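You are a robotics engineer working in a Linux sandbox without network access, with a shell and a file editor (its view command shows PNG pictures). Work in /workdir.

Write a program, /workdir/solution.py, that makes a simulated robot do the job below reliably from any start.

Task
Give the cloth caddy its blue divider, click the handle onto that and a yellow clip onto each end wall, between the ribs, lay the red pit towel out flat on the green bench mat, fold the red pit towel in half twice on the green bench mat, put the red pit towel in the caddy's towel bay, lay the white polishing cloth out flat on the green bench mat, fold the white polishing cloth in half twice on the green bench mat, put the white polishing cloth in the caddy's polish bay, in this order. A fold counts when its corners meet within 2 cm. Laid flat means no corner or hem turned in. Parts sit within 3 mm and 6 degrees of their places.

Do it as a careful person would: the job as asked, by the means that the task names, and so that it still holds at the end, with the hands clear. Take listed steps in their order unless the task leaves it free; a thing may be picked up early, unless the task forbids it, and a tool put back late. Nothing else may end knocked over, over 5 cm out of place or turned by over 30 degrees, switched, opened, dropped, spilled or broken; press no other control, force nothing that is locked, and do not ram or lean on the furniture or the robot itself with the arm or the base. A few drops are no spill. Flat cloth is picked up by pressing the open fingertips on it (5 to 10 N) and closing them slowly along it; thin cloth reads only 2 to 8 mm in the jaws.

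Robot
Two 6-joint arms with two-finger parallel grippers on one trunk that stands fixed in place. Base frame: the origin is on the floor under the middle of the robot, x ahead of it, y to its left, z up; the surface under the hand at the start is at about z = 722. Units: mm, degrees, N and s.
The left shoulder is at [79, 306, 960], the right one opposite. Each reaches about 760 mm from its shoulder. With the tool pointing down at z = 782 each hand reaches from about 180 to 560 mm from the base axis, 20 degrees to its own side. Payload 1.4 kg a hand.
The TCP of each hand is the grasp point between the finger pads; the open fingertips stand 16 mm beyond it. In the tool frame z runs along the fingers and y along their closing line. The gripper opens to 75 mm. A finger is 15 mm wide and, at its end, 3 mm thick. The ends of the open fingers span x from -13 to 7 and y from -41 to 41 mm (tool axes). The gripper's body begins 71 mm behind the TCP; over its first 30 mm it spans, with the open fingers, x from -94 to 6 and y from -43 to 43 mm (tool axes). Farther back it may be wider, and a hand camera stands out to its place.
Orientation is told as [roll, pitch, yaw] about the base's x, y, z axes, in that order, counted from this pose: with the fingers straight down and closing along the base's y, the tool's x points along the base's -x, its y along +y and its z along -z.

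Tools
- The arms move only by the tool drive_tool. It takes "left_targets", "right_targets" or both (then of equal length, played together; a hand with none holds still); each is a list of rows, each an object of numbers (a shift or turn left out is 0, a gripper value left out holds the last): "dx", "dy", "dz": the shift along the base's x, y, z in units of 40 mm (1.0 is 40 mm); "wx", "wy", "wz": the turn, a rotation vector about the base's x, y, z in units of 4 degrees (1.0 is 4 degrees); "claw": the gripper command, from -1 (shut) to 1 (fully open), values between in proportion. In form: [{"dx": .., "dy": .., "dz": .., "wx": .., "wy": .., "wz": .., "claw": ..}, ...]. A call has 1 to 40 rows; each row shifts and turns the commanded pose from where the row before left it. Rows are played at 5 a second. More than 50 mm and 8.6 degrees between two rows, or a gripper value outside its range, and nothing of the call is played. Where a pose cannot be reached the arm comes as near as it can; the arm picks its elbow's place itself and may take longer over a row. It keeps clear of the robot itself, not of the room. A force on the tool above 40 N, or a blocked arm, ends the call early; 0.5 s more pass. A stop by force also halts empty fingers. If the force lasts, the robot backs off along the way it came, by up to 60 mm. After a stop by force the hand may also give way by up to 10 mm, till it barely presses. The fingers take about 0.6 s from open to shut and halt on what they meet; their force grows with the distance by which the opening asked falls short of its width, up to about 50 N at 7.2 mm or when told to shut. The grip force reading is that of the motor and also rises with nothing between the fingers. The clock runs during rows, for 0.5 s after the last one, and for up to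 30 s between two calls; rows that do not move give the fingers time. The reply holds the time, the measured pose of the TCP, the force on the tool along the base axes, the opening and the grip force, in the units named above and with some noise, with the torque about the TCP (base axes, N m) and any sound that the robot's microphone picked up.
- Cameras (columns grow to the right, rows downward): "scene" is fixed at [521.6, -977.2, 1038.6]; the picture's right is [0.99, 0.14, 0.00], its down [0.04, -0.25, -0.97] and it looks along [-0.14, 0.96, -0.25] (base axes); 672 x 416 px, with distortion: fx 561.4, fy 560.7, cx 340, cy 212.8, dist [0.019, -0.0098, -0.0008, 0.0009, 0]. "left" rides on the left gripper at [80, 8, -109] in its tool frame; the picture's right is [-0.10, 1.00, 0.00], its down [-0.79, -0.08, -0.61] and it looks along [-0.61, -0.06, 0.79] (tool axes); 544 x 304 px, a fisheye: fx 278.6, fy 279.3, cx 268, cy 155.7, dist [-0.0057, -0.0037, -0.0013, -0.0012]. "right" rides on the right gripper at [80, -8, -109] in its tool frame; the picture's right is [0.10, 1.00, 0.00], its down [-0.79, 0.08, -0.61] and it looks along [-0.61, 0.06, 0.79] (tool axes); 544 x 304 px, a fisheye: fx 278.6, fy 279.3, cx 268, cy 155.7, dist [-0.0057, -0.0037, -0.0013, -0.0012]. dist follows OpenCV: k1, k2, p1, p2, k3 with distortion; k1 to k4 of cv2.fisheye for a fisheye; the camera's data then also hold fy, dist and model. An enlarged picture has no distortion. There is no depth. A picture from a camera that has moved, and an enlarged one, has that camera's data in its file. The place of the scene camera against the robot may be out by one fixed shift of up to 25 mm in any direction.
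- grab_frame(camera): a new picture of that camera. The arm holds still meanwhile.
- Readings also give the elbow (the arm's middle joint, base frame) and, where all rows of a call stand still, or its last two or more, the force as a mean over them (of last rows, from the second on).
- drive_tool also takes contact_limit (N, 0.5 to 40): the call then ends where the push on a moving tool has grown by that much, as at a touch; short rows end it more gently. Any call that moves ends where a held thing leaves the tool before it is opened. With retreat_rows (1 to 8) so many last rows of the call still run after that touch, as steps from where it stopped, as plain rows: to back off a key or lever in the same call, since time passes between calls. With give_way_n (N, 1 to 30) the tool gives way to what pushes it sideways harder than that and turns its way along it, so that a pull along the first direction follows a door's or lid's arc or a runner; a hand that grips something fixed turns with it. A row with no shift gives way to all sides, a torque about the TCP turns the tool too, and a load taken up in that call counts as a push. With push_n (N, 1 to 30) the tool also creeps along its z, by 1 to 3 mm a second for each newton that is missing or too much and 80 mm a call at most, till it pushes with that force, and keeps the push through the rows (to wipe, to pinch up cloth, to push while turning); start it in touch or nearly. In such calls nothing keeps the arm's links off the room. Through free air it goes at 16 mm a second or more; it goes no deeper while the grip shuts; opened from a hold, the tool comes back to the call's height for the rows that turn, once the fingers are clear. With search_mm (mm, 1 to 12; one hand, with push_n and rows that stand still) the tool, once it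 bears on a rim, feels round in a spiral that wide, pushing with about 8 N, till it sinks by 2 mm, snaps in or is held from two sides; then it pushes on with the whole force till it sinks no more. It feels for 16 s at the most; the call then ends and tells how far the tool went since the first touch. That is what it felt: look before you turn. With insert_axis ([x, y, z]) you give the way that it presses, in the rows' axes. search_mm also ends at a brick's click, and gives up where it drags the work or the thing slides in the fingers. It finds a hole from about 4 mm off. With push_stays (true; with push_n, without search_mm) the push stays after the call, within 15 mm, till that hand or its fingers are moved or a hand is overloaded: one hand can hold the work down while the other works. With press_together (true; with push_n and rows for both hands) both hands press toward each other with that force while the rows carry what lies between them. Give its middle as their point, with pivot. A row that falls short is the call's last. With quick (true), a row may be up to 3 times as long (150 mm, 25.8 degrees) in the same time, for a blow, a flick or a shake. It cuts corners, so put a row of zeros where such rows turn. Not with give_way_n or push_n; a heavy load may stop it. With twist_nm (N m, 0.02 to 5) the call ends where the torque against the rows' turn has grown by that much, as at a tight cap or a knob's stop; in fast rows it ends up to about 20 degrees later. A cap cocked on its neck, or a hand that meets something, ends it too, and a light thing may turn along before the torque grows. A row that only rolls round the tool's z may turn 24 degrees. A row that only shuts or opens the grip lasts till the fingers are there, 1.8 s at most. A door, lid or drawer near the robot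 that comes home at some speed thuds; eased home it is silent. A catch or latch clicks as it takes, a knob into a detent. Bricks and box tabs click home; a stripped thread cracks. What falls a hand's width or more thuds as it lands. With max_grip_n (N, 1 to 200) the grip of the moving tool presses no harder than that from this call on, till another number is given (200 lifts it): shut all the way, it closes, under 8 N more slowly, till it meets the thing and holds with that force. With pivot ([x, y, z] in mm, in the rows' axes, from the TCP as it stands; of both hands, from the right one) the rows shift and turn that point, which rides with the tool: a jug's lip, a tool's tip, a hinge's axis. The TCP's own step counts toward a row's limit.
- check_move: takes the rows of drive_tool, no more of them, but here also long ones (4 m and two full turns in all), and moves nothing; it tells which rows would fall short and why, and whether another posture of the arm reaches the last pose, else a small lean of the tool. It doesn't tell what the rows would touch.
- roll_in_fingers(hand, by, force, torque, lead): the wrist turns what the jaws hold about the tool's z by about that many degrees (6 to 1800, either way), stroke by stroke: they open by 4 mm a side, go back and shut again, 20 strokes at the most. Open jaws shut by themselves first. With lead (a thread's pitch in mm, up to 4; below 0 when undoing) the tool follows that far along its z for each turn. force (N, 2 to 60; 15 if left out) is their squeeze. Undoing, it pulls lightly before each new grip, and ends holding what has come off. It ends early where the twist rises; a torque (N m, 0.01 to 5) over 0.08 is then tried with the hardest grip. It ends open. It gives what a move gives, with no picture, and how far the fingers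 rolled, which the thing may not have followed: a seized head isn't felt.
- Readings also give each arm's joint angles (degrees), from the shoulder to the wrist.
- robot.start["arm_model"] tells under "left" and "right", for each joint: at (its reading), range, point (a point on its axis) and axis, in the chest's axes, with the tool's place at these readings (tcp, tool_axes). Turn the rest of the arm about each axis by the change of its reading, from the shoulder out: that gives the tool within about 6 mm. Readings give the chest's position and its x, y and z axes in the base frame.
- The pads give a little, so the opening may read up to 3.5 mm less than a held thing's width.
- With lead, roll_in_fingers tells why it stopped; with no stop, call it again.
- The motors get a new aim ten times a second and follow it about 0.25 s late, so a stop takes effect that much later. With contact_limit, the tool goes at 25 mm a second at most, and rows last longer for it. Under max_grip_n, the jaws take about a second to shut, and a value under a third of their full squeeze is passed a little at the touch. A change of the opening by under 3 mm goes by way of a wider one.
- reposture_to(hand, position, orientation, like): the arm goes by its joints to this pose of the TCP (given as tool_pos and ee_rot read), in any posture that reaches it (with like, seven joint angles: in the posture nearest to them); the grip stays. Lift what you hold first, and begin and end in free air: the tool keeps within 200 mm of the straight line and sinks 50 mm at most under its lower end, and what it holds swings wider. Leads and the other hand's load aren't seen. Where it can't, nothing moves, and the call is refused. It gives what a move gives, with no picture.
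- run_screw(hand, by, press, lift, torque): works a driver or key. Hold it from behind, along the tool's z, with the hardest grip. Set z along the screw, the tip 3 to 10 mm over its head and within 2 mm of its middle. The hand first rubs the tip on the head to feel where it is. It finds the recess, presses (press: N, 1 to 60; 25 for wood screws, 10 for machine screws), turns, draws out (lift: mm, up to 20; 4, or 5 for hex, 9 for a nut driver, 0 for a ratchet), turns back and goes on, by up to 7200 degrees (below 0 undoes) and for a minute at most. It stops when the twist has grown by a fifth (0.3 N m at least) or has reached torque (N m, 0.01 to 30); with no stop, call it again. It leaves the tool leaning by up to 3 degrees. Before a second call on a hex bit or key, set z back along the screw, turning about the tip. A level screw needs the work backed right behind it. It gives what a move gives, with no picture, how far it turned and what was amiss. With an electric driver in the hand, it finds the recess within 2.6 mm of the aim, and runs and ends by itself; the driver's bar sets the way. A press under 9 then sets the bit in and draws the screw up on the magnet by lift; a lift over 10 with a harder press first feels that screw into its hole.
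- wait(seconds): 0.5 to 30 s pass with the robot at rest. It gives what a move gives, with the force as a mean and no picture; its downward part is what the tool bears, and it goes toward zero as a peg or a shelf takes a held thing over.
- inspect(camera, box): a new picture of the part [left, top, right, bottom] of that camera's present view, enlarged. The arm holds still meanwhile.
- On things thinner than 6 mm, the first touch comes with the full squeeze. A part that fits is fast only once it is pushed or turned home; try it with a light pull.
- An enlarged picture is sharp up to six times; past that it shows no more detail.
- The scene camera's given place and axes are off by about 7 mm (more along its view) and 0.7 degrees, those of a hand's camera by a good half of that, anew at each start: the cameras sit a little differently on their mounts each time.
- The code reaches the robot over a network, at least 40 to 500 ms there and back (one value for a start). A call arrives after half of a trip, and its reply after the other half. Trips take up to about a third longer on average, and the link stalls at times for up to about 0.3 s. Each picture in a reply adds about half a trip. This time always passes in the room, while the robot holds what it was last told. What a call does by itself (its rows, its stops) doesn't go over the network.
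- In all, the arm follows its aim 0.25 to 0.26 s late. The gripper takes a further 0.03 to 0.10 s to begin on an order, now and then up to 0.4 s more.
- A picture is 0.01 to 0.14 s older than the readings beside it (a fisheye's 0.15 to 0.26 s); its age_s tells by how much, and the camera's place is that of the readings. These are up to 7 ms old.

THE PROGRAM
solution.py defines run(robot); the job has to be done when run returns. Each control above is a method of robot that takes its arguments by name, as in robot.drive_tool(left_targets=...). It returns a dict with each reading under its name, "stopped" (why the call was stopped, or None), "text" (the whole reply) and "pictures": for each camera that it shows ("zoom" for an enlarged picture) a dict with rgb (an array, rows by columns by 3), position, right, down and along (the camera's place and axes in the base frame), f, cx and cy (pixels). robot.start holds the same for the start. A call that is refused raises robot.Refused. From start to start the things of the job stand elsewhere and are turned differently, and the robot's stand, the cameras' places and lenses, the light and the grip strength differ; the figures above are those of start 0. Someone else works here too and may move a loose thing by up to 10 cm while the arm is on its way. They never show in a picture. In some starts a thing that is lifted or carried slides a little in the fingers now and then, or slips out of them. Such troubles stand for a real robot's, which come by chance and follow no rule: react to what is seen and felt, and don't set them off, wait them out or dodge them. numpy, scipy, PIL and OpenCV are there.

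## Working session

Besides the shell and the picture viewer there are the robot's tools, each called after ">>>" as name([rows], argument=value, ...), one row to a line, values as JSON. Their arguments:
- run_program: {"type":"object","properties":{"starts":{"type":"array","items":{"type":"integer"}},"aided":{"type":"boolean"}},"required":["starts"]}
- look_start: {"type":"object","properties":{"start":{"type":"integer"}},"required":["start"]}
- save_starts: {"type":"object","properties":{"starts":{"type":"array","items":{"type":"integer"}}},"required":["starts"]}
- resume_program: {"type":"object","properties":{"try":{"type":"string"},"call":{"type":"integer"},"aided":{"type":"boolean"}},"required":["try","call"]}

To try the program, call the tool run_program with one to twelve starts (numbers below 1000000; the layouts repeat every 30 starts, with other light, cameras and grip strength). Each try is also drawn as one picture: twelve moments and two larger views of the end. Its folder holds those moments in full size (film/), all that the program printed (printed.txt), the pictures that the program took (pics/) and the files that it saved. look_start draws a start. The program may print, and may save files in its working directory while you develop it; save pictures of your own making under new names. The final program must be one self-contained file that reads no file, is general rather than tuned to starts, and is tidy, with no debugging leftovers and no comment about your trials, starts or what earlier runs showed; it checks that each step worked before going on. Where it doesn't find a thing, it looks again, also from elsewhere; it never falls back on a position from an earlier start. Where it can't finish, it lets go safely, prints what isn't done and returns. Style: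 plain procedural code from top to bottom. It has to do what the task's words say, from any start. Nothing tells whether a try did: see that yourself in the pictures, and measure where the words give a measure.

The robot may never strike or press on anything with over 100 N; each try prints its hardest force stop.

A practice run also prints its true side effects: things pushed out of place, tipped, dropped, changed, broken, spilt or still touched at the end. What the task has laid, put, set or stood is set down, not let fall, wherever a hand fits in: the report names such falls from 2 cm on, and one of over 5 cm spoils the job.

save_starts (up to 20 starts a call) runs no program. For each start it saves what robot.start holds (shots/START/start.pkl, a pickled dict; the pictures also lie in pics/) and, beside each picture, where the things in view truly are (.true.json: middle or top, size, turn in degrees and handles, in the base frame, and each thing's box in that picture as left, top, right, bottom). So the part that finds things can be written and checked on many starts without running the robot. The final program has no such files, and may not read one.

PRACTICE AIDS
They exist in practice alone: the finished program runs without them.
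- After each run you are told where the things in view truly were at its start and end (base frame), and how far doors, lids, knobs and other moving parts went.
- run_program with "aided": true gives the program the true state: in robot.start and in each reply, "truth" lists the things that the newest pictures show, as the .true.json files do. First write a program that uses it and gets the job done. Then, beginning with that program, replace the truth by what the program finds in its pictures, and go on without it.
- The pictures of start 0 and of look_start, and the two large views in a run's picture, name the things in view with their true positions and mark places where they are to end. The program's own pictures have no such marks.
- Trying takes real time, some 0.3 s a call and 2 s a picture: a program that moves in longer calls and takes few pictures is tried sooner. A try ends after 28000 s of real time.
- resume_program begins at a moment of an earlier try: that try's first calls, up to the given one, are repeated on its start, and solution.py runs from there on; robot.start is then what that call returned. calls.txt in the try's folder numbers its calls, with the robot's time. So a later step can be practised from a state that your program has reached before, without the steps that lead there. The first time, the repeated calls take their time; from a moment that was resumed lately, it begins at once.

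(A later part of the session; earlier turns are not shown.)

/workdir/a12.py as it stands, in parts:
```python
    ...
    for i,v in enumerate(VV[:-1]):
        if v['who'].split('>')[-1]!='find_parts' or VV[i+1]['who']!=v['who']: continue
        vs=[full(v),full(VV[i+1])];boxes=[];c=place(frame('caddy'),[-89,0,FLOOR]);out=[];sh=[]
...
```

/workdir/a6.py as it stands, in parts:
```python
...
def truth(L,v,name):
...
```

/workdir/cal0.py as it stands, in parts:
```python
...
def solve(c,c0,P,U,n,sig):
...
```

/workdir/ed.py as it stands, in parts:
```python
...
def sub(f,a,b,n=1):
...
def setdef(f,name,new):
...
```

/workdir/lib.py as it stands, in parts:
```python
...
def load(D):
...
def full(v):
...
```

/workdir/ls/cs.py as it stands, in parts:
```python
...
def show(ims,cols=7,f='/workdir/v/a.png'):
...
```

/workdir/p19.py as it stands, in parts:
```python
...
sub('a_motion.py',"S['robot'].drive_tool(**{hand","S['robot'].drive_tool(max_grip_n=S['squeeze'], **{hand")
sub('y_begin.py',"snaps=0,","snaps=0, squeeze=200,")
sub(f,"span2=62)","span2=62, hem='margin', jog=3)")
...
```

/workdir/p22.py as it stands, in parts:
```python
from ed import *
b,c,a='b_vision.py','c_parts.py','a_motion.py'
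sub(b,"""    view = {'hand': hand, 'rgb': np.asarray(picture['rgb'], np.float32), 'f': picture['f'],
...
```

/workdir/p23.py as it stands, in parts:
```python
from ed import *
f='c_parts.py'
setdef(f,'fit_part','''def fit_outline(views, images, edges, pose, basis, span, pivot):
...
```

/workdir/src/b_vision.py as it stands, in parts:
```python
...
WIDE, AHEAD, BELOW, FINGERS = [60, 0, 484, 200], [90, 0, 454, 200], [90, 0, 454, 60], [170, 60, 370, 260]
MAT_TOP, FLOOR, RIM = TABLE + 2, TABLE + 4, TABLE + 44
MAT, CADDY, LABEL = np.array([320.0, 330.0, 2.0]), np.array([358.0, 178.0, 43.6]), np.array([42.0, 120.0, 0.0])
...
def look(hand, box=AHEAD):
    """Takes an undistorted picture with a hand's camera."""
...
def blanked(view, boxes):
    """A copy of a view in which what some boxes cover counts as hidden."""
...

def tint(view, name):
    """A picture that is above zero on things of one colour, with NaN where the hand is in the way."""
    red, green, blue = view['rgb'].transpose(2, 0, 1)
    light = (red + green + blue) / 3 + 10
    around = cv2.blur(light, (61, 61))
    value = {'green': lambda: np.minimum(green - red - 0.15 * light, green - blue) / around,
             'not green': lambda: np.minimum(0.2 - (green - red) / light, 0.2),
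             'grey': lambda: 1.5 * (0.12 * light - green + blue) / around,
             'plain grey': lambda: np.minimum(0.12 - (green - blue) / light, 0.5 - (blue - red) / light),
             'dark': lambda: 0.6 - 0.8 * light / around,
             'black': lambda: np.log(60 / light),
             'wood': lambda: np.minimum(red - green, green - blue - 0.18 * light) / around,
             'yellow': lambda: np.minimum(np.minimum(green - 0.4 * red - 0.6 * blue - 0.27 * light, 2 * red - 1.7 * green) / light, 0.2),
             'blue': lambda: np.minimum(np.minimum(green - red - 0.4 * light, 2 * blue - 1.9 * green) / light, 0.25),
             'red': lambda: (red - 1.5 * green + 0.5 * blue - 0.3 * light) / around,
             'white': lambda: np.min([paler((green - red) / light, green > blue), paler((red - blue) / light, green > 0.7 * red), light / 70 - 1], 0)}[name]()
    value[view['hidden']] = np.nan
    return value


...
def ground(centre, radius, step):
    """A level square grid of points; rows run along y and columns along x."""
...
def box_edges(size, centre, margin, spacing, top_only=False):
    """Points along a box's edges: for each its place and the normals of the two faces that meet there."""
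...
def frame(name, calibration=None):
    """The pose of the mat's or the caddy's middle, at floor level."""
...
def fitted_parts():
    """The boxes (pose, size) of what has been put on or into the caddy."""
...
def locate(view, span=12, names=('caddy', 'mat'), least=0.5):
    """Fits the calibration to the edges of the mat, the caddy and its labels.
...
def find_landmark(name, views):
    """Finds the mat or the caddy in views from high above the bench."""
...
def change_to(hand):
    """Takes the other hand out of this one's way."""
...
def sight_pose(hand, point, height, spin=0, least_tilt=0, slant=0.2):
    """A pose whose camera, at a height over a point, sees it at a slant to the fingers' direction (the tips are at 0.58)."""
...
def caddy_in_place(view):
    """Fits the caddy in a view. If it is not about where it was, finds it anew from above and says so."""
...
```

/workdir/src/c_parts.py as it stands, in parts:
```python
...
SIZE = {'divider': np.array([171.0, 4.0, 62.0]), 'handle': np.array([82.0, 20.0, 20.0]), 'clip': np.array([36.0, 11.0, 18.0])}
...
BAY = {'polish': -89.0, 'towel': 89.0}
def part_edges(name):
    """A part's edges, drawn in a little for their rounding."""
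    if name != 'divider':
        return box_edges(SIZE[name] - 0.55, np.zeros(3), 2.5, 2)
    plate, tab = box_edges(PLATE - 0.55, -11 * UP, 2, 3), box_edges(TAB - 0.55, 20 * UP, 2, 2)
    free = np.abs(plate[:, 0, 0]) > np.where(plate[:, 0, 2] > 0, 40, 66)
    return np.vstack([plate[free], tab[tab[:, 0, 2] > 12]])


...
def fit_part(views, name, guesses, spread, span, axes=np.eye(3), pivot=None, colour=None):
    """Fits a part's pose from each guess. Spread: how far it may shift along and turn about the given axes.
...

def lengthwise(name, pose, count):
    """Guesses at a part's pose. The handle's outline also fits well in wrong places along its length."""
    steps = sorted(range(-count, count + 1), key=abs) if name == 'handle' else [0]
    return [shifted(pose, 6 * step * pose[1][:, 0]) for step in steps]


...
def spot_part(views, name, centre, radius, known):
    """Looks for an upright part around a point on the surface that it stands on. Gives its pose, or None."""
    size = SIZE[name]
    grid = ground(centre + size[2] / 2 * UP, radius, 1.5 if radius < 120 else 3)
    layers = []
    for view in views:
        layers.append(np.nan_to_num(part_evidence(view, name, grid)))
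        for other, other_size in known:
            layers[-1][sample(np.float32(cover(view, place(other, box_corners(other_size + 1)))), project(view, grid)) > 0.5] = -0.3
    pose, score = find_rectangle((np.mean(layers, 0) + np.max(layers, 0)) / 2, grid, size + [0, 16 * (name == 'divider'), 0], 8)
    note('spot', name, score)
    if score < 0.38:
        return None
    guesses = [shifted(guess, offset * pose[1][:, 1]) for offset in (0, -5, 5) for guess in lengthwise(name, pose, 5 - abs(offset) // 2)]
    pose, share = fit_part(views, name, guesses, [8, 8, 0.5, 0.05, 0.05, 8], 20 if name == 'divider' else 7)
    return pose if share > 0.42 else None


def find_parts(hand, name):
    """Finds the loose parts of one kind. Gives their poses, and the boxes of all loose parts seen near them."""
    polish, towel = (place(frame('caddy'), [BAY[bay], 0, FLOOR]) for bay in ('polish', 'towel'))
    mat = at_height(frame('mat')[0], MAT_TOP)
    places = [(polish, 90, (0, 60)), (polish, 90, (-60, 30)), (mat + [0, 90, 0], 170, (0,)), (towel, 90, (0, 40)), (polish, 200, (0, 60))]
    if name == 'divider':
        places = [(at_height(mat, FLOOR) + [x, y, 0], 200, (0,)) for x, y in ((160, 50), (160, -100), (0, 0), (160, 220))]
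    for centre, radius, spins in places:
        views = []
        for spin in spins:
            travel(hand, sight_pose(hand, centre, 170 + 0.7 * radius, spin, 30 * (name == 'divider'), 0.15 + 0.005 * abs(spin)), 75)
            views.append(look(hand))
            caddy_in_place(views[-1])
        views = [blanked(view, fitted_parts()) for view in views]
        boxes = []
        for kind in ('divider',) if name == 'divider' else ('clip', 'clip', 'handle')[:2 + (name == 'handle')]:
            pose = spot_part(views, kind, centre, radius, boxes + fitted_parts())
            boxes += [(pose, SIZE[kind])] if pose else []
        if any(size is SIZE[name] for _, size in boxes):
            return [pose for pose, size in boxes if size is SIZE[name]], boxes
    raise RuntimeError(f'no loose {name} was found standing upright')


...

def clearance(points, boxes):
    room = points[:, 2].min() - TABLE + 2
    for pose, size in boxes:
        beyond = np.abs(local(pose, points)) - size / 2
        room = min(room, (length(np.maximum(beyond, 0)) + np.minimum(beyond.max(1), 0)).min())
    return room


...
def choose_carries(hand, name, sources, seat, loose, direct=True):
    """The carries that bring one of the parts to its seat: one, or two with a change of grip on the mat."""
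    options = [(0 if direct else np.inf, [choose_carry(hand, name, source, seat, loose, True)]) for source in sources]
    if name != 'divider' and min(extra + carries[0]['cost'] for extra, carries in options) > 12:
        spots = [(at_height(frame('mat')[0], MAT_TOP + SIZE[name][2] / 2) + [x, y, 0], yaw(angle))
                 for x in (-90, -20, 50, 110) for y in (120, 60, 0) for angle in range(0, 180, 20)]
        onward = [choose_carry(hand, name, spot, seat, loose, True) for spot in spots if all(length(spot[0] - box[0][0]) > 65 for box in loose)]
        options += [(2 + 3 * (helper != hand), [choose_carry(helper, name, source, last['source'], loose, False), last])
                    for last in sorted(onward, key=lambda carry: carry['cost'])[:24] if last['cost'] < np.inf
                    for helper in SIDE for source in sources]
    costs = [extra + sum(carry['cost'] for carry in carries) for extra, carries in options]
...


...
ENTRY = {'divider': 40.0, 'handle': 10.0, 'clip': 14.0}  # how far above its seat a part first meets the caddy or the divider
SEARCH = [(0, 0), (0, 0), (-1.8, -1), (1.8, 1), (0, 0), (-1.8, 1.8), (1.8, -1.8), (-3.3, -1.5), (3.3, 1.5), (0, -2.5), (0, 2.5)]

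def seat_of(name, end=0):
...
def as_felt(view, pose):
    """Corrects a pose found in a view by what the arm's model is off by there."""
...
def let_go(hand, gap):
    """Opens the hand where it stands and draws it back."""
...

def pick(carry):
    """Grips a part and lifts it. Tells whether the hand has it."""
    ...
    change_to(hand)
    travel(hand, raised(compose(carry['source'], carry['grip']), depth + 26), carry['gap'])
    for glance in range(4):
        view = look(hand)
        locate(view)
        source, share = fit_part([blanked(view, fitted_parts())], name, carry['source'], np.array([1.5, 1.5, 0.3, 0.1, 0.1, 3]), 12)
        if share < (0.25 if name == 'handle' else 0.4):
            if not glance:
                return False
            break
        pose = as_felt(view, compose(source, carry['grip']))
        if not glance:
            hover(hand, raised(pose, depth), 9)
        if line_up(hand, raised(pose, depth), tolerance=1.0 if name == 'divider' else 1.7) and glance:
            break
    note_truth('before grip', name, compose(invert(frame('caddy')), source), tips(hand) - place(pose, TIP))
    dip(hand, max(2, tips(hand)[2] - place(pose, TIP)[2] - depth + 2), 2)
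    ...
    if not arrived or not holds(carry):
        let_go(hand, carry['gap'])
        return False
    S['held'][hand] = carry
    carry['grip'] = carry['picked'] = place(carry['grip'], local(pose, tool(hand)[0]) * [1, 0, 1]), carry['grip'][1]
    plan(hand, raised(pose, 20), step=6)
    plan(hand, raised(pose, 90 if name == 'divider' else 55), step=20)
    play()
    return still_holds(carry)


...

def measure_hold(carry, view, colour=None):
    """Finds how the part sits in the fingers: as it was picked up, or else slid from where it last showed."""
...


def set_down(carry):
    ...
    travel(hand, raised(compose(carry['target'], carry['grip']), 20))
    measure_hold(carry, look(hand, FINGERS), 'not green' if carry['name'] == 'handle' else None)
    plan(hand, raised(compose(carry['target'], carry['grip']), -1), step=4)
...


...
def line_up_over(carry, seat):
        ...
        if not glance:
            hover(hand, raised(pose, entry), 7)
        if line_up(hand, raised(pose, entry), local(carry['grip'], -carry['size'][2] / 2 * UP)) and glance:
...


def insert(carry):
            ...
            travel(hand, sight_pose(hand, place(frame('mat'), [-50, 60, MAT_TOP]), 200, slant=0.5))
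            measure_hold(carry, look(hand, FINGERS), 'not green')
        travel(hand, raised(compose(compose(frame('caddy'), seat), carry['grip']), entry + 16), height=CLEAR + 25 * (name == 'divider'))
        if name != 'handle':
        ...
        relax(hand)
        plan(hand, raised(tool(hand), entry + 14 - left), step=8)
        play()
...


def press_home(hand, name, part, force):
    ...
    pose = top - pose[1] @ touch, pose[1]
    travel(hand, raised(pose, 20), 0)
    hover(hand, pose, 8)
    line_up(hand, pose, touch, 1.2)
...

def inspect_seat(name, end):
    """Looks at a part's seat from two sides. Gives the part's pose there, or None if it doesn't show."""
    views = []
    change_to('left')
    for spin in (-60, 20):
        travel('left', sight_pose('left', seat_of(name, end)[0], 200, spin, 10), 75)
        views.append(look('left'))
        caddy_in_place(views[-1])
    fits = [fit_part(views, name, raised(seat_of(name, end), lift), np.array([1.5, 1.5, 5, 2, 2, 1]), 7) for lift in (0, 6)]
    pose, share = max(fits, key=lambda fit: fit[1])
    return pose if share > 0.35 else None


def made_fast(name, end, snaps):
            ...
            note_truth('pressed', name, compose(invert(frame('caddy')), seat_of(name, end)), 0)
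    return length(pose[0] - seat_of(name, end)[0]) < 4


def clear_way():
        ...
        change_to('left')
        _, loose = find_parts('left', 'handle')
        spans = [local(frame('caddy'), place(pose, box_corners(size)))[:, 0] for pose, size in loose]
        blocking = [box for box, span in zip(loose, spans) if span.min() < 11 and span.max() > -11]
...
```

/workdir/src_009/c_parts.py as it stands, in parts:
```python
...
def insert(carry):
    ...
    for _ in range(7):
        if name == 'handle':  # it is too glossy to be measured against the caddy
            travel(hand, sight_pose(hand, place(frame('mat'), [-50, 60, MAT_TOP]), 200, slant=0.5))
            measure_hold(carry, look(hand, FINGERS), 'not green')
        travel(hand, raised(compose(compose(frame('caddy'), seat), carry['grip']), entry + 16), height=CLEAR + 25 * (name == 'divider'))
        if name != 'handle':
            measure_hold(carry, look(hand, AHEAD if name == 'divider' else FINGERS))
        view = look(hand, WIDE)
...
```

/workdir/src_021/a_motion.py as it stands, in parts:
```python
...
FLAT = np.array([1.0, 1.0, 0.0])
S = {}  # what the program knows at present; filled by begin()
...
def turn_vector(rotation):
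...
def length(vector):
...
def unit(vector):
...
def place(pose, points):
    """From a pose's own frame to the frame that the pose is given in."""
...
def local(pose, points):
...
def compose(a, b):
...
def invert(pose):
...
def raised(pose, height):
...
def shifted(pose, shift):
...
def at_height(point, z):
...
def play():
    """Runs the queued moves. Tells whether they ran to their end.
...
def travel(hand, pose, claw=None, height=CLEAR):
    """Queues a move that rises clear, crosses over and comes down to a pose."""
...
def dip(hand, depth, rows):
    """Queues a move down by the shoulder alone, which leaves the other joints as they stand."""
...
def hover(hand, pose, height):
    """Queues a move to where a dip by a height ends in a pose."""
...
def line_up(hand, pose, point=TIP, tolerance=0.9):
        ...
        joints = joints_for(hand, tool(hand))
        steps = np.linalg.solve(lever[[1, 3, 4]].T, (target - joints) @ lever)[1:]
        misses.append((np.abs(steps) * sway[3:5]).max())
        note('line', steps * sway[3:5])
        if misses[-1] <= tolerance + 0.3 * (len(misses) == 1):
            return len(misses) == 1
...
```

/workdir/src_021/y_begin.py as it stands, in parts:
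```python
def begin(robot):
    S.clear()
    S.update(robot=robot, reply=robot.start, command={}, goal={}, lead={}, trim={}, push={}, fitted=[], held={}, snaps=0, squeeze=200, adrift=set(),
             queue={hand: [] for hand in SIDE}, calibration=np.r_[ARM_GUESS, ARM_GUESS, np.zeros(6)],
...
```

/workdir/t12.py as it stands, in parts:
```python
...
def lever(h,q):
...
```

View /workdir/v/a.png

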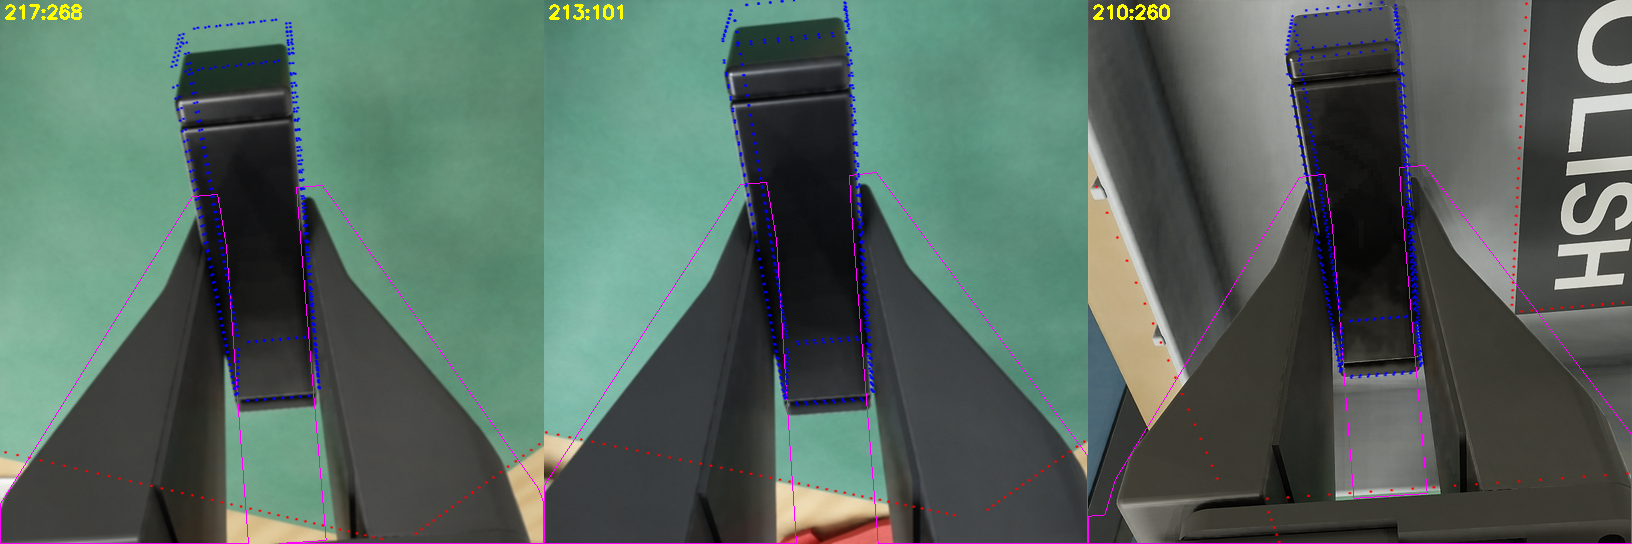

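```bash
cd /workdir; cat > p24.py <<'E'
from ed import *
f='b_vision.py'
sub(f,'''def tint(view, name):''','''def share_of_mat(channel, mat):
    """A channel as a share of its usual value on the mat."""
    return channel / (np.median(channel[mat]) if mat.any() else 255)


def tint(view, name):''')
sub(f,'''    value = {'green': lambda''','''    mat = (green > 1.2 * red + 8) & (green > blue)
    value = {'green': lambda''')
sub(f,'''             'grey': lambda''','''             'not mat': lambda: 0.55 - np.minimum(share_of_mat(green, mat), share_of_mat(green - red, mat)),
             'grey': lambda''')
f='c_parts.py'
setdef(f,'measure_hold','''def measure_hold(carry, view):
    """Finds how the part sits in the fingers: as it was picked up, or else slid from where it last showed."""
    name = carry['name']
    for grip, spread, count in ((carry['picked'], [1.5, 0.7, 0.8, 1, 2, 1], 1), (carry['grip'], [4, 1, 4, 1.5, 10, 1.5], 3)):
        pose, share = fit_part([view], name, lengthwise(name, compose(view['tool'], invert(grip)), count), spread, 32,
                               view['tool'][1], place(view['tool'], [0, 0, 8]), 'not mat' if name == 'handle' else None)
        if share > 0.42:
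            carry['grip'] = compose(invert(pose), view['tool'])
            return
''')
sub(f,"look(hand, FINGERS), 'not green' if carry['name'] == 'handle' else None)","look(hand, FINGERS))")
sub(f,"look(hand, FINGERS), 'not green')","look(hand, FINGERS))")
E
python3 p24.py; cat > a13.py <<'E'
from a6 import *
name=sys.argv[2];R=[]
for d in sorted(glob.glob(f'runs/{sys.argv[1]}_start*')):
    L,VV=load(d);n=0
    for v in VV:
        w=v['who'].split('>')[-1]
        if w not in sys.argv[3:] or not v.get('parts') or v['parts'][0][0]!=name: continue
        v=full(v);start=v['parts'][0][1];c=truth(L,v,name)
        if not c: continue
        P,t=min(c,key=lambda x:length(x[0][0]-start[0]));n+=1
        if n>3: break
        F,sh=fit_part([v],name,lengthwise(name,start,1),[1.5,.7,.8,1,2,1],32,v['tool'][1],place(v['tool'],[0,0,8]),'not mat' if name=='handle' else None)
        print(d[-3:],v['call'],round(sh,2),'err',(F[0]-P[0])@v['tool'][1],'moved',(F[0]-start[0])@v['tool'][1],turn_vector(F[1]@start[1].T)@v['tool'][1])
E
python3 a13.py 022 handle insert; python3 a13.py 022 clip set_down
```

```text
210 119 1.0 err [-0.4 -0.3  0.3] moved [0.3 0.1 0.5] [ 0.1 -1.5 -0.1]
210 163 1.0 err [ 0.4  1.1 -0.6] moved [0.4 0.1 0.5] [ 0.1 -1.5  0.0]
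210 217 1.0 err [ 0.5  1.3 -0.1] moved [0.4 0.1 0.5] [ 0.1 -1.5  0.0]
211 172 0.98 err [-1.9 -0.9  1.5] moved [-1.9  0.1  0.3] [ 0.2 -1.3 -0.0]
212 265 1.0 err [-3.1  0.2 -0.3] moved [-1.1  0.1  0.3] [ 0.3 -1.1  0.0]
213 101 1.0 err [-0.5 -0.5  0.4] moved [-3.6 -0.2 -0.1] [ 0.4 -0.8 -0.0]
216 101 0.11 err [24.6 -0.2 -3.4] moved [ 0.0  0.3 -0.0] [ 0.0 -0.0 -0.0]
216 141 0.11 err [23.5 -2.0 -2.6] moved [ 0.0  0.3 -0.0] [ 0.0 -0.0 -0.0]
216 177 0.11 err [23.8 -0.3 -2.5] moved [ 0.0  0.3 -0.0] [ 0.0 -0.0 -0.0]
217 109 0.25 err [11.9 -1.6 -0.2] moved [-0.0 -0.3  0.2] [-0.1 -0.6  0.3]
217 155 0.25 err [13.4  1.7 -0.2] moved [-0.0 -0.3  0.2] [-0.1 -0.6  0.3]
217 199 0.25 err [13.2  2.0 -0.5] moved [-0.0 -0.3  0.2] [-0.1 -0.6  0.3]
225 130 1.0 err [-2.1 -0.6  0.3] moved [-0.4  0.1  0.5] [-0.1 -1.3  0.1]
234 106 0.97 err [-1.9 -0.3  1.7] moved [ 2.5 -0.1  0.6] [0.3 1.3 0.4]
235 155 0.15 err [17.9 -0.5 -5.1] moved [-0.0 -0.6  0.0] [-0.4 -0.1 -0.9]
235 213 0.14 err [18.5  1.3 -5.4] moved [-0.0 -0.5  0.0] [-0.4 -0.1 -0.9]
235 277 0.14 err [18.1  1.0 -5.2] moved [-0.0 -0.5  0.0] [-0.4 -0.1 -0.9]
239 231 0.97 err [-1.0 -0.4 -0.1] moved [-0.0 -0.2  0.7] [ 0.0 -0.7  0.2]
239 301 1.0 err [-1.0  1.6 -1.0] moved [-0.0 -0.1  0.9] [-0.1 -0.9  0.2]
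213 153 0.45 err [ 2.2 -2.2  0.2] moved [-0.4 -0.1 -0.0] [0.2 0.0 0.1]
213 341 0.97 err [ 1.8 -2.4 -1.7] moved [0.4 0.1 0.6] [ 0.3 -2.2 -0.1]
225 161 0.3 err [2.9 1.0 0.1] moved [-0.3  0.0 -0.0] [ 0.1 -0.0  0.1]
225 186 0.6 err [2.1 0.2 0.1] moved [ 0.4  0.4 -0.1] [-0.4  0.0 -0.0]
225 428 0.54 err [ 1.3 -2.1 -1.4] moved [ 2.7 -0.5  0.3] [ 0.3  0.8 -0.6]
234 215 0.6 err [-1.3  2.1 -0.1] moved [-0.7  0.3 -0.3] [0.4 0.5 0.3]
239 406 1.0 err [-2.3  1.2 -1.6] moved [-0.1 -0.0 -0.1] [0.1 0.8 0.0]
```

```bash
cd /workdir; sed -i 's/R=70 if name==.clip. else 160;Z=3 if name==.clip. else 1.3125/R=int(os.environ.get("R",70));Z=210\/R/' a7.py; R=120 python3 a7.py 022 213:153,225:161,225:186,234:215 clip
```

```text
213:153 mount>set_down [-3.2 -1.1 -0.2]
225:161 mount>set_down [0.5 0.4 1.8]
225:186 mount>set_down [ 0.1  1.7 -0.2]
234:215 mount>set_down [-1.5 -2.6  2.3]
```

View /workdir/v/a.png

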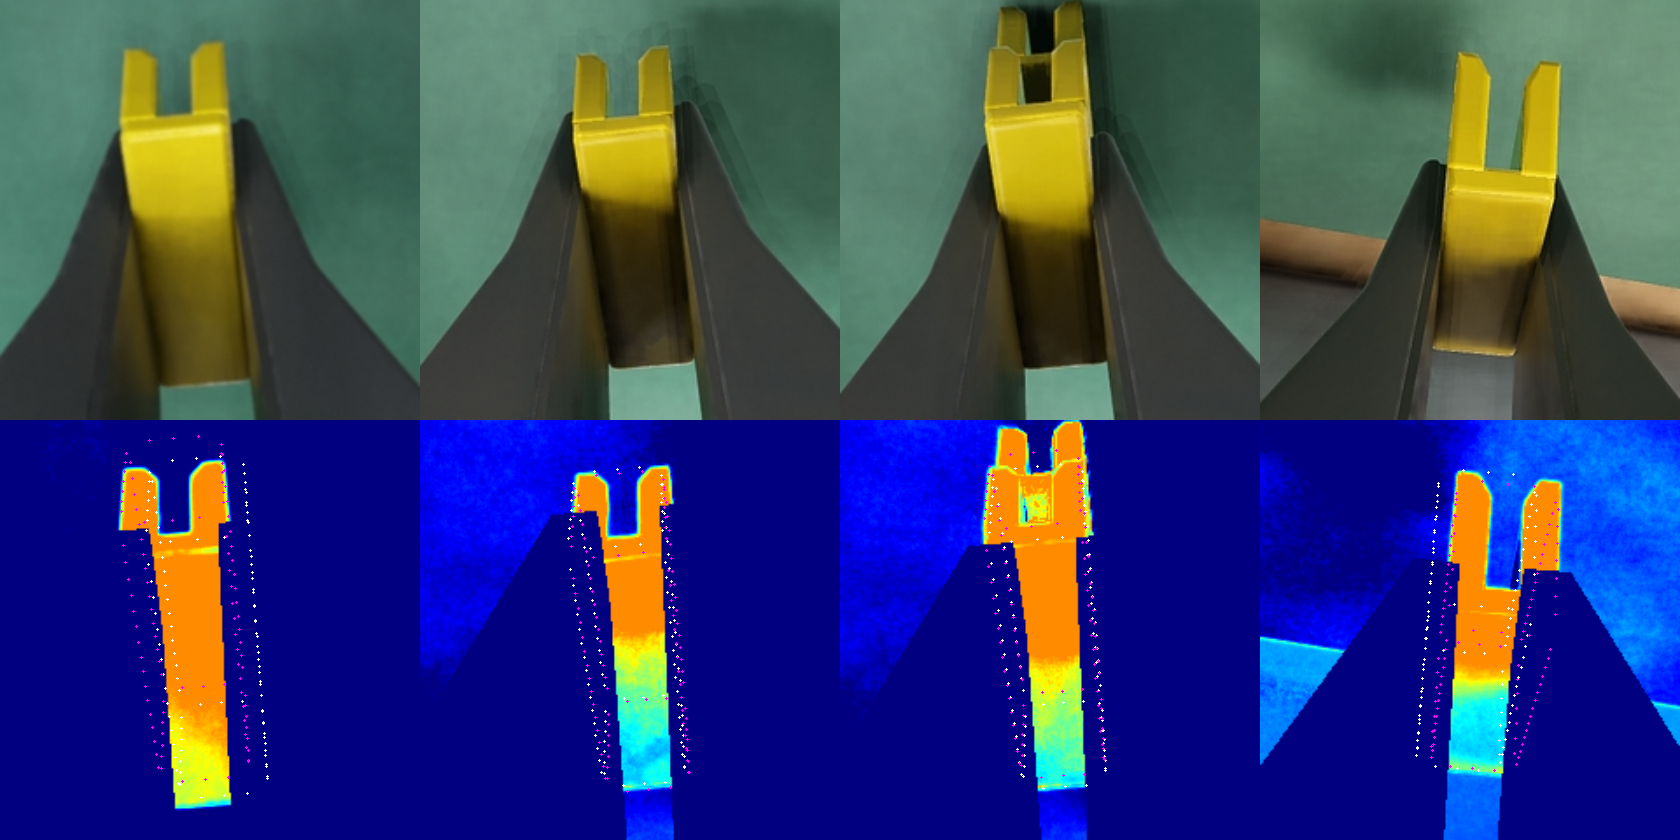

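```bash
cd /workdir; cat > p25.py <<'E'
from ed import *
f='c_parts.py'
sub(f,'''    if name != 'divider':
        return box_edges(SIZE[name] - 0.55, np.zeros(3), 2.5, 2)
''','''    if name == 'handle':
        return box_edges(SIZE[name] - 0.55, np.zeros(3), 2.5, 2)
    if name == 'clip':
        edges = box_edges(SIZE[name] - 0.55, np.zeros(3), 0.8, 1)
        return edges[(np.abs(edges[:, 0, 1]) > 3.2) | (edges[:, 0, 2] > 0)]
''')
setdef(f,'lengthwise','''def lengthwise(name, pose, count):
    """Guesses at a part's pose along its length, where its outline also fits well in wrong places."""
    return [shifted(pose, step * min(6, SIZE[name][0] / 12) * pose[1][:, 0]) for step in sorted(range(-count, count + 1), key=abs)]
''')
setdef(f,'find_parts','''def find_parts(hand, name):
    """Finds the loose parts of one kind. Gives their poses, and the boxes of all loose parts seen near them."""
    polish, towel = (place(frame('caddy'), [BAY[bay], 0, FLOOR]) for bay in ('polish', 'towel'))
    mat = at_height(frame('mat')[0], MAT_TOP)
    places = [(at_height(pose[0], MAT_TOP), 60, (0, 40)) for pose, size in S['aside'] if size is SIZE[name]]
    places += [(polish, 90, (0, 60)), (polish, 90, (-60, 30)), (mat + [0, 90, 0], 170, (0,)), (towel, 90, (0, 40)), (polish, 200, (0, 60))]
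    if name == 'divider':
        places = [(at_height(mat, FLOOR) + [x, y, 0], 200, (0,)) for x, y in ((160, 50), (160, -100), (0, 0), (160, 220))]
    for centre, radius, spins in places:
        boxes = look_for_parts(hand, name, centre, radius, spins)
        if any(size is SIZE[name] for _, size in boxes):
            return [pose for pose, size in boxes if size is SIZE[name]], boxes
    raise RuntimeError(f'no loose {name} was found standing upright')
''')
sub(f,'def find_parts(hand, name):','''def look_for_parts(hand, name, centre, radius, spins):
    """The boxes of the parts around a point that are still loose while a named one is."""
    views, boxes = [], []
    for spin in spins:
        travel(hand, sight_pose(hand, centre, 180 + 0.7 * radius, spin, 30 * (name == 'divider'), 0.15 + 0.1 * (radius < 100) + 0.003 * abs(spin)), 75)
        views.append(look(hand))
        caddy_in_place(views[-1])
    views = [blanked(view, fitted_parts()) for view in views]
    for kind in ('divider',) if name == 'divider' else ('clip', 'clip', 'handle')[:2 + (name == 'handle')]:
        pose = spot_part(views, kind, centre, radius, boxes + fitted_parts())
        boxes += [(pose, SIZE[kind])] if pose else []
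    return boxes


def find_parts(hand, name):''')
sub(f,'''    if name != 'divider' and min(extra''','''    loose = loose + [box for box in S['aside'] if all(length(box[0][0] - source[0]) > 30 for source in sources)]
    if name != 'divider' and min(extra''')
sub(f,'def pick(carry):','''def sight_source(carry, view):
    """Where the part to be picked stands in a close view, or None if it is not about where it was."""
    name, views = carry['name'], [blanked(view, fitted_parts())]
    level = length(unit(carry['source'][0] - view['camera'][0]) * FLAT)
    pose, share = fit_part(views, name, lengthwise(name, carry['source'], 0), [2, 2, 0.3 + 4 * level ** 4, 0.1, 0.1, 3], 12)
    if share > (0.25 if name == 'handle' else 0.5):
        return pose
    guesses = [shifted(carry['source'], offset) for offset in sorted(ground(np.zeros(3), 12, 6).reshape(-1, 3), key=length)]
    pose, share = fit_part(views, name, guesses, [4, 4, 0.5 + 4 * level ** 4, 0.1, 0.1, 10], 12)
    return pose if share > 0.42 else None


def pick(carry):''')
sub(f,'''        locate(view)
        source, share = fit_part([blanked(view, fitted_parts())], name, carry['source'], np.array([1.5, 1.5, 0.3, 0.1, 0.1, 3]), 12)
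        if share < (0.25 if name == 'handle' else 0.4):
            if not glance:
                return False
            break
        pose = as_felt(view, compose(source, carry['grip']))
        if not glance:
            hover(hand, raised(pose, depth), 9)''','''        locate(view)
        source = sight_source(carry, view)
        if not source:
            if not glance:
                return False
            break
        carry['source'], pose = source, as_felt(view, compose(source, carry['grip']))
        if not glance:
            hover(hand, raised(pose, depth), 13)''')
sub(f,"compose(invert(frame('caddy')), source), tips","compose(invert(frame('caddy')), carry['source']), tips")
sub(f,"depth + 26), carry['gap'])","depth + 28), carry['gap'])")
sub(f,'''    S['held'][hand] = carry
''','''    S['held'][hand] = carry
    S['aside'] = [box for box in S['aside'] if length(box[0][0] - carry['source'][0]) > 30]
''')
sub(f,'''    play()
    let_go(hand, carry['gap'])


def engaged''','''    play()
    let_go(hand, carry['gap'])
    if not in_caddy(carry['target'][0]):
        S['aside'].append((carry['target'], carry['size']))


def engaged''')
sub(f,'''def clearance(points, boxes):''','''def in_caddy(point):
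    return (np.abs(local(frame('caddy'), point)[:2]) < CADDY[:2] / 2).all()


def clearance(points, boxes):''')
sub(f,"hover(hand, raised(pose, entry), 7)","hover(hand, raised(pose, entry), 11)")
sub(f,"entry + 16), height","entry + 22), height")
sub(f,"entry + 14 - left)","entry + 20 - left)")
sub(f,"hover(hand, pose, 8)","hover(hand, pose, 11)")
sub(f,"travel(hand, raised(pose, 20), 0)","travel(hand, raised(pose, 24), 0)")
sub(f,"SEARCH = [(0, 0), (0, 0), (-1.8, -1), (1.8, 1), (0, 0), (-1.8, 1.8), (1.8, -1.8), (-3.3, -1.5), (3.3, 1.5), (0, -2.5), (0, 2.5)]",
 "SEARCH = [(0, 0), (0, 0), (-1.3, -0.8), (1.3, 0.8), (0, 0), (-1.3, 1.5), (1.3, -1.5), (-2.7, -1), (2.7, 1), (0, -2.5), (0, 2.5)]")
setdef(f,'inspect_seat','''def inspect_seat(name, end):
    """Looks at a part's seat from two sides. Gives the part's pose there, or None if it doesn't show."""
    views = []
    change_to('left')
    for spin, tilt in ((-60, 6), (20, 10 if end < 0 else 36)):
        travel('left', sight_pose('left', seat_of(name, end)[0], 200, spin, tilt), 75)
        views.append(look('left'))
        caddy_in_place(views[-1])
    seat = seat_of(name, end)
    pose, share = fit_part(views, name, [raised(seat, lift) for lift in (0, 4, 8, 12)], [1.5, 0.6, 3, 2, 2, 1], 7, seat[1])
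    return pose if share > 0.35 else None
''')
sub(f,"return length(pose[0] - seat_of(name, end)[0]) < 4\n","return length(pose[0] - seat_of(name, end)[0]) < 5\n")
sub(f,'''        _, loose = find_parts('left', 'handle')
''','''        loose = look_for_parts('left', 'handle', place(frame('caddy'), [BAY['polish'], 0, FLOOR]), 90, (0, 60))
''')
sub('y_begin.py',"fitted=[], held","fitted=[], aside=[], held")
sub('a_motion.py','''        steps = np.linalg.solve(lever[[1, 3, 4]].T, (target - joints) @ lever)[1:]
''','''        height = (joints - target) @ lever[:, 2]
        if height < 3:
            dip(hand, height - 9, 2)
        steps = np.linalg.solve(lever[[1, 3, 4]].T, (target - joints) @ lever)[1:]
''')
sub('a_motion.py',"        if misses[-1] <= tolerance + 0.3 * (len(misses) == 1):","        if height >= 3 and misses[-1] <= tolerance + 0.3 * (len(misses) == 1):")
E
python3 p25.py; grep -n "in_caddy\|fit_part\|'aside'" src/d_cloth.py; python3 a13.py 022 clip set_down insert; python3 a12.py 022 | sed 's/np.float64//g'
```

```text
210 316 0.89 err [-1.5  0.4  0.6] moved [0.8 0.1 0.1] [-0.0  0.6 -0.0]
210 329 0.98 err [-0.1  0.1  1.1] moved [0.4 0.2 0.4] [-0.1  0.7  0.1]
210 338 0.96 err [-0.3  0.1  0.8] moved [1.0 0.2 0.1] [-0.2  0.5  0.0]
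211 224 1.0 err [-0.2 -2.0 -0.1] moved [ 0.4 -0.3 -0.6] [ 0.2 -0.3  0.2]
211 237 1.0 err [-0.4 -0.9 -0.0] moved [ 0.3 -0.2 -0.6] [ 0.2 -0.6  0.2]
211 278 0.62 err [-0.4  2.9 -2.2] moved [ 0.1  0.0 -0.3] [ 0.1  0.4 -0.0]
212 291 0.95 err [-1.7 -1.0  1.1] moved [-0.3  0.0  0.0] [-0.2  0.8 -0.1]
212 300 0.94 err [ 0.1 -1.1 -0.2] moved [-0.2  0.2 -0.0] [-0.4  0.7 -0.3]
212 309 0.94 err [-0.3 -0.7  0.2] moved [-0.3  0.2  0.0] [-0.4  1.0 -0.3]
213 153 1.0 err [-0.9 -2.5 -0.1] moved [-3.5 -0.3 -0.2] [-0.2  0.5 -0.3]
213 170 0.98 err [ 0.6 -0.2  0.1] moved [-0.1 -0.0 -0.0] [ 0.1  0.1 -0.0]
213 188 0.97 err [ 1.6  1.2 -0.9] moved [-0.1 -0.0 -0.0] [ 0.1  0.1 -0.0]
217 355 0.8 err [-1.3  0.2 -0.3] moved [ 0.4  0.2 -0.1] [-0.2  0.1  0.3]
217 366 0.8 err [-0.6  0.4  0.4] moved [ 0.4  0.3 -0.1] [-0.2  0.3  0.1]
217 379 0.75 err [0.6 0.8 0.3] moved [ 0.7  0.3 -0.1] [-0.2  0.0  0.1]
225 161 1.0 err [-0.4  0.7  0.1] moved [-3.6 -0.3 -0.1] [-0.2  0.6 -0.3]
225 186 0.86 err [ 1.0  0.1 -0.5] moved [-0.7  0.3 -0.6] [-0.4 -0.5 -0.2]
225 249 0.96 err [ 0.7 -0.2 -3.1] moved [ 1.9 -0.7 -1.1] [-0.1  7.7 -0.3]
234 137 0.8 err [ 0.3 -1.7  0.4] moved [3.9 0.2 0.2] [ 0.2 -0.1  1.0]
234 150 0.79 err [ 1.0 -1.0  0.6] moved [3.9 0.2 0.2] [ 0.3 -0.3  1.0]
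234 167 0.78 err [ 0.5 -1.3  1.0] moved [3.8 0.2 0.2] [ 0.1 -0.4  1.1]
239 362 0.87 err [-1.9 -1.1 -0.2] moved [ 0.0  0.1 -0.1] [-0.1  0.1  0.1]
239 372 0.89 err [ 0.5  0.3 -0.5] moved [0.9 0.3 0.2] [-0.4  0.6 -0.1]
239 406 1.0 err [-2.2  1.2 -1.9] moved [ 0.1  0.0 -0.4] [0.1 1.7 0.1]
022_start210 [-0.4 -0.5] [ 0.5 -0.9] [-0.2 -0.5] [(0.94), (0.84), (0.98)] 0.9
022_start211 [-0.1 -0.3] [-0.3 -0.1] [ 0.1 -0.3] [(0.9), (0.92), (1.0)] 1.0
022_start212 [-0.6 -0.3] [-0.9 -0.6] [ 0.0 -0.7] [(0.93), (0.94), (0.79)] 0.8
022_start213 [0.2 0.3] [ 0.7 -0.1] [0.4 0.3] [(0.98), (0.87), (1.0)] 0.8
022_start216 [ 0.2 -0.1] [0.1 0.1] [0.6 0.1] [(0.93), (0.95), (0.69)] 0.8
022_start217 [-0.2 -0.3] [ 0.1 -0.5] [ 0.2 -0.3] [(0.83), (0.67), (0.57)] 0.8
022_start225 [-0.5 -0.2] [-0.3 -0.0] [-0.0 -0.2] [(0.96), (0.92), (0.99)] 0.9
022_start232 [ 0.1 -0.1] [-0.3  0.1] [0.9 0.4] [(0.81), (0.98), (0.58)] 0.7
022_start234 [-0.1 -0.1] [-0.5 -0.9] [-0.0 -0.0] [(0.83), (0.93), (0.86)] 0.8
022_start235 [-0.2 -0.3] [-0.1 -0.1] [ 0.5 -0.1] [(0.94), (0.9), (0.76)] 1.0
022_start239 [-1.1 -1.3] [-0.8 -0.2] [-0.1  0.3] [(0.92), (0.9), (0.65)] 0.9
```

```bash
cd /workdir; python3 - <<'E'
from ed import *
sub('c_parts.py',"""20 if name == 'divider' else 7)
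    return pose if share > 0.42 else None""","""20 if name == 'divider' else 7)
    return pose if share > (0.55 if name == 'clip' else 0.42) else None""")
E
cat > a14.py <<'E'
from lib import *
for b in sys.argv[1:]:
  for d in sorted(glob.glob(f'runs/{b}_start*')):
    L,VV=load(d);vs=[full(v) for v in VV[:2]];T={t['name']:t for e in L[:4] for t in e[2].get('truth',[])}
    print(d[9:],*[(frame(n)[0]-p)[:2].round().astype(int) if find_landmark(n,vs) else None for n,p in(('mat',T['green bench mat']['top']),('caddy',T['cloth caddy']['centre']))],end=' | ')
E
python3 a14.py 022 021 020; ./build.sh e15; time ./mk.sh 0 6 17 22 24 25 29 3; grep -h "carry " /tmp/mock_start{0,6,17,22,24,25,29,3}/log.txt | awk '{print $3,$4,$6,$8,$10}' | tr '\n' ';'
```

```text
start210 [5 5] [-10  12] | start211 [10  5] [-10   7] | start212 [-5  5] [10 -8] | start213 [ 5 15] [20 -8] | start216 [15 15] [-10  17] | start217 [ 0 15] [-5  2] | start225 [ 10 -20] [10 -8] | start227 [ 10 -20] [-5 -8] | start232 [5 0] [5 2] | start234 [ 0 -5] [-20   2] | start235 [35  5] [30  2] | start239 [-15 -20] [-25 -33] | start180 [ 0 -5] [-20   7] | start181 [10  5] [0 7] | start184 [ 0 10] [ 0 -8] | start186 [ 5 10] [-10  17] | start187 [-5 10] [-5  7] | start191 [ 5 15] [0 7] | start198 [20 10] [  5 -18] | start202 [35 20] [ 0 -3] | start204 [5 0] [-10  -3] | start205 [30  0] [0 7] | start208 [ 20 -30] [ -5 -13] | start209 [-10 -10] [-15 -28] | start150 [ 5 -5] [-10   7] | start151 [10  5] [-5  2] | start154 [10 10] [ 5 -8] | start156 [ 5 10] [-10  12] | start157 [-5  5] [-5 12] | start158 [-10   0] [-5  7] | start161 [ 5 20] [0 7] | start162 [ 0 45] [-35  42] | start167 [ 15 -25] [ 5 -8] | start174 [5 0] [-15   2] | start175 [35 -5] [0 7] | start179 [-15 -20] [-5 -3] | 0 calls 162 sim s 278 lowest 684 cpu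 9.2 [] {}
17 calls 216 sim s 376 lowest 683 cpu 33.2 [] {}
24 calls 205 sim s 360 lowest 685 cpu 21.6 [] {}
29 calls 174 sim s 302 lowest 683 cpu 13.8 [] {}
6 calls 164 sim s 277 lowest 684 cpu 16.4 [('mount>insert>look>look', (121, 'left', [-28.0, 72.0, 26.0, 46.0, 73.0, -24.0]))] {}
22 calls 206 sim s 368 lowest 685 cpu 28.7 [] {('beam', 'mount>insert>lower'): (-15, 120, 3), ('beam', 'mount>made_fast>inspect_seat>look>look'): (-12, 131, 8), ('beam', 'mount>made_fast>press_home'): (-10, 144, 6)}
25 calls 176 sim s 309 lowest 684 cpu 15.6 [] {}
3 calls 218 sim s 394 lowest 684 cpu 39.1 [] {('beam', 'mount>insert>lower'): (-13, 119, 3), ('beam', 'mount>made_fast>inspect_seat>look>look'): (-3, 122, 20), ('beam', 'mount>made_fast>press_home'): (-4, 143, 6)}
right divider 0.0 70.0 36.0;left handle 0.0 20.0 -0.0;left clip 2.02 11.0 -0.0;left clip 8.49 36.0 38.0;right divider 0.0 70.0 36.0;left handle 0.8 20.0 8.0;left clip 2.37 11.0 -0.0;left clip 14.41 36.0 40.0;right divider 1.2 70.0 48.0;left handle 2.4 20.0 24.0;left clip 0.0 11.0 -0.0;left clip 2.0 11.0 16.0;left clip 15.9 36.0 54.0;left clip 16.07 36.0 54.0;left clip 16.08 36.0 54.0;left clip 16.12 36.0 54.0;right divider 0.0 70.0 36.0;left handle 7.72 20.0 -16.0;left clip 0.07 11.0 -0.0;left clip 3.55 36.0 -8.0;left clip 5.95 36.0 32.0;right divider 1.24 70.0 48.0;left handle 1.05 20.0 8.0;left clip 2.18 11.0 -0.0;right clip 8.07 11.0 24.0;left clip 10.81 36.0 52.0;left clip 10.89 36.0 52.0;left clip 10.9 36.0 52.0;right divider 0.0 70.0 36.0;left handle 2.4 20.0 24.0;left clip 2.24 11.0 -0.0;right clip 2.0 11.0 -0.0;left clip 15.59 36.0 54.0;right divider 0.9 70.0 45.0;left handle 2.5 20.0 24.0;left clip 2.25 11.0 -0.0;left clip 5.95 36.0 32.0;left clip 24.84 36.0 54.0;right divider 0.0 70.0 36.0;left handle 0.0 20.0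 -0.0;left clip 2.53 11.0 -0.0;left clip 2.82 36.0 -0.0;right clip 3.44 11.0 -16.0;left clip 6.27 36.0 34.0;
real	1m40.446s
user	2m55.097s
sys	0m0.531s
```

```bash
cd /workdir; grep -A14 "cost 15.9 " /tmp/mock_start17/log.txt | cut -c1-150; grep -A12 "cost 10.81 " /tmp/mock_start24/log.txt | cut -c1-150; grep -B3 -A10 "cost 24.84 " /tmp/mock_start29/log.txt | cut -c1-150
```

```text
113 carry left clip cost 15.9 w 36.0 tilt 54.0 [ 0.0 12.1 -1.6] [692.4  85.5 761.0]
116 locate {'caddy': 0.94, 'mat': 1.0} [-0.0 -0.0  0.0  0.1 -0.0 -0.0]
116 fit clip 1.0 err [-0.0  0.2  0.1] 0.0 tilt 0 0.0
117 line [ 0.2 -0.5]
118 locate {'caddy': 0.97, 'mat': 0.93} [ 0.0 -0.0  0.0 -0.0  0.0  0.0]
118 fit clip 1.0 err [-0.0  0.1  0.1] 0.09 tilt 0 0.0
118 line [ 0.3 -0.6]
118 before grip clip felt [ 4.6 -3.6 26.4] true [ 0.0 -0.1 -0.1] 29.0 0
119 at grip [-0.6 -0.3 -0.1] [-0.3, -1.0, 0.1]
120 closed 10.0
123 fit clip 1.0 err [-0.0  0.2 -0.1] -0.77 tilt 0 0.49
128 locate {'caddy': 0.37, 'mat': 1.0} [-0.0 -0.0  0.0 -0.1  0.0  0.0]
128 fit clip 1.0 err [ 0.5  0.3 -0.3] 0.8 tilt 0 0.01
129 line [-0.3 -0.3]
130 locate {'caddy': 0.4, 'mat': 0.99} [-0.0 -0.0  0.0 -0.1  0.1  0.0]
114 carry left clip cost 10.81 w 36.0 tilt 52.0 [ 0.0 11.7 -2.0] [687.7  93.9 761.0]
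117 locate {'caddy': 0.91, 'mat': 1.0} [-0.1 -0.2 -0.0 -0.1  0.6  0.0]
117 fit clip 1.0 err [ 0.1 -0.2  0.3] -0.07 tilt 0 0.01
118 line [0.3 0.1]
119 locate {'caddy': 0.94, 'mat': 1.0} [-0.1 -0.1 -0.0 -0.0  0.2 -0.0]
119 fit clip 1.0 err [ 0.1 -0.5  0.4] -0.0 tilt 0 0.01
119 line [0.2 0.1]
119 before grip clip felt [ 4.2  3.4 27.3] true [-0.1  0.5 -0.4] -4.0 0
120 at grip [0.7 1.1 1.2] [-0.2, 0.4, 0.4]
121 closed 10.0
124 fit clip 1.0 err [-0.3 -0.3  0.0] 0.23 tilt 0 0.16
129 locate {'caddy': 0.38, 'mat': 1.0} [-0.0 -0.0  0.0 -0.1  0.0  0.0]
129 fit clip 1.0 err [-0.4 -0.5  0.4] -0.82 tilt 0 0.01
111 fit clip 1.0 err [0.0 0.0 0.2] -0.03 tilt 0 0.0
111 spot clip 0.12
111 carry left clip cost 5.95 w 36.0 tilt 32.0 [0.0 1.9 3.1] [ 398.9 -103.0  733.0]
111 carry left clip cost 24.84 w 36.0 tilt 54.0 [0.0 8.0 1.3] [692.8  42.8 761.0]
114 locate {'caddy': 0.93, 'mat': 1.0} [-0.0  0.0  0.0 -0.0 -0.0  0.0]
114 fit clip 1.0 err [-0.1  0.1  0.1] -0.01 tilt 0 0.0
115 line [-0.3 -0.2]
116 locate {'caddy': 0.99, 'mat': 0.97} [-0.0  0.0  0.0  0.1 -0.0 -0.0]
116 fit clip 1.0 err [-0.1  0.1  0.1] -0.05 tilt 0 0.0
116 line [-0.5 -0.3]
116 before grip clip felt [ 3.9 -3.7 21.1] true [ 0.1 -0.1 -0.1] 0.0 0
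117 at grip [ 0.1 -0.7  1.2] [0.3, -0.6, 0.5]
118 closed 35.0
121 fit clip 1.0 err [ 0.4 -0.2  0.1] -0.01 tilt 0 0.27
```

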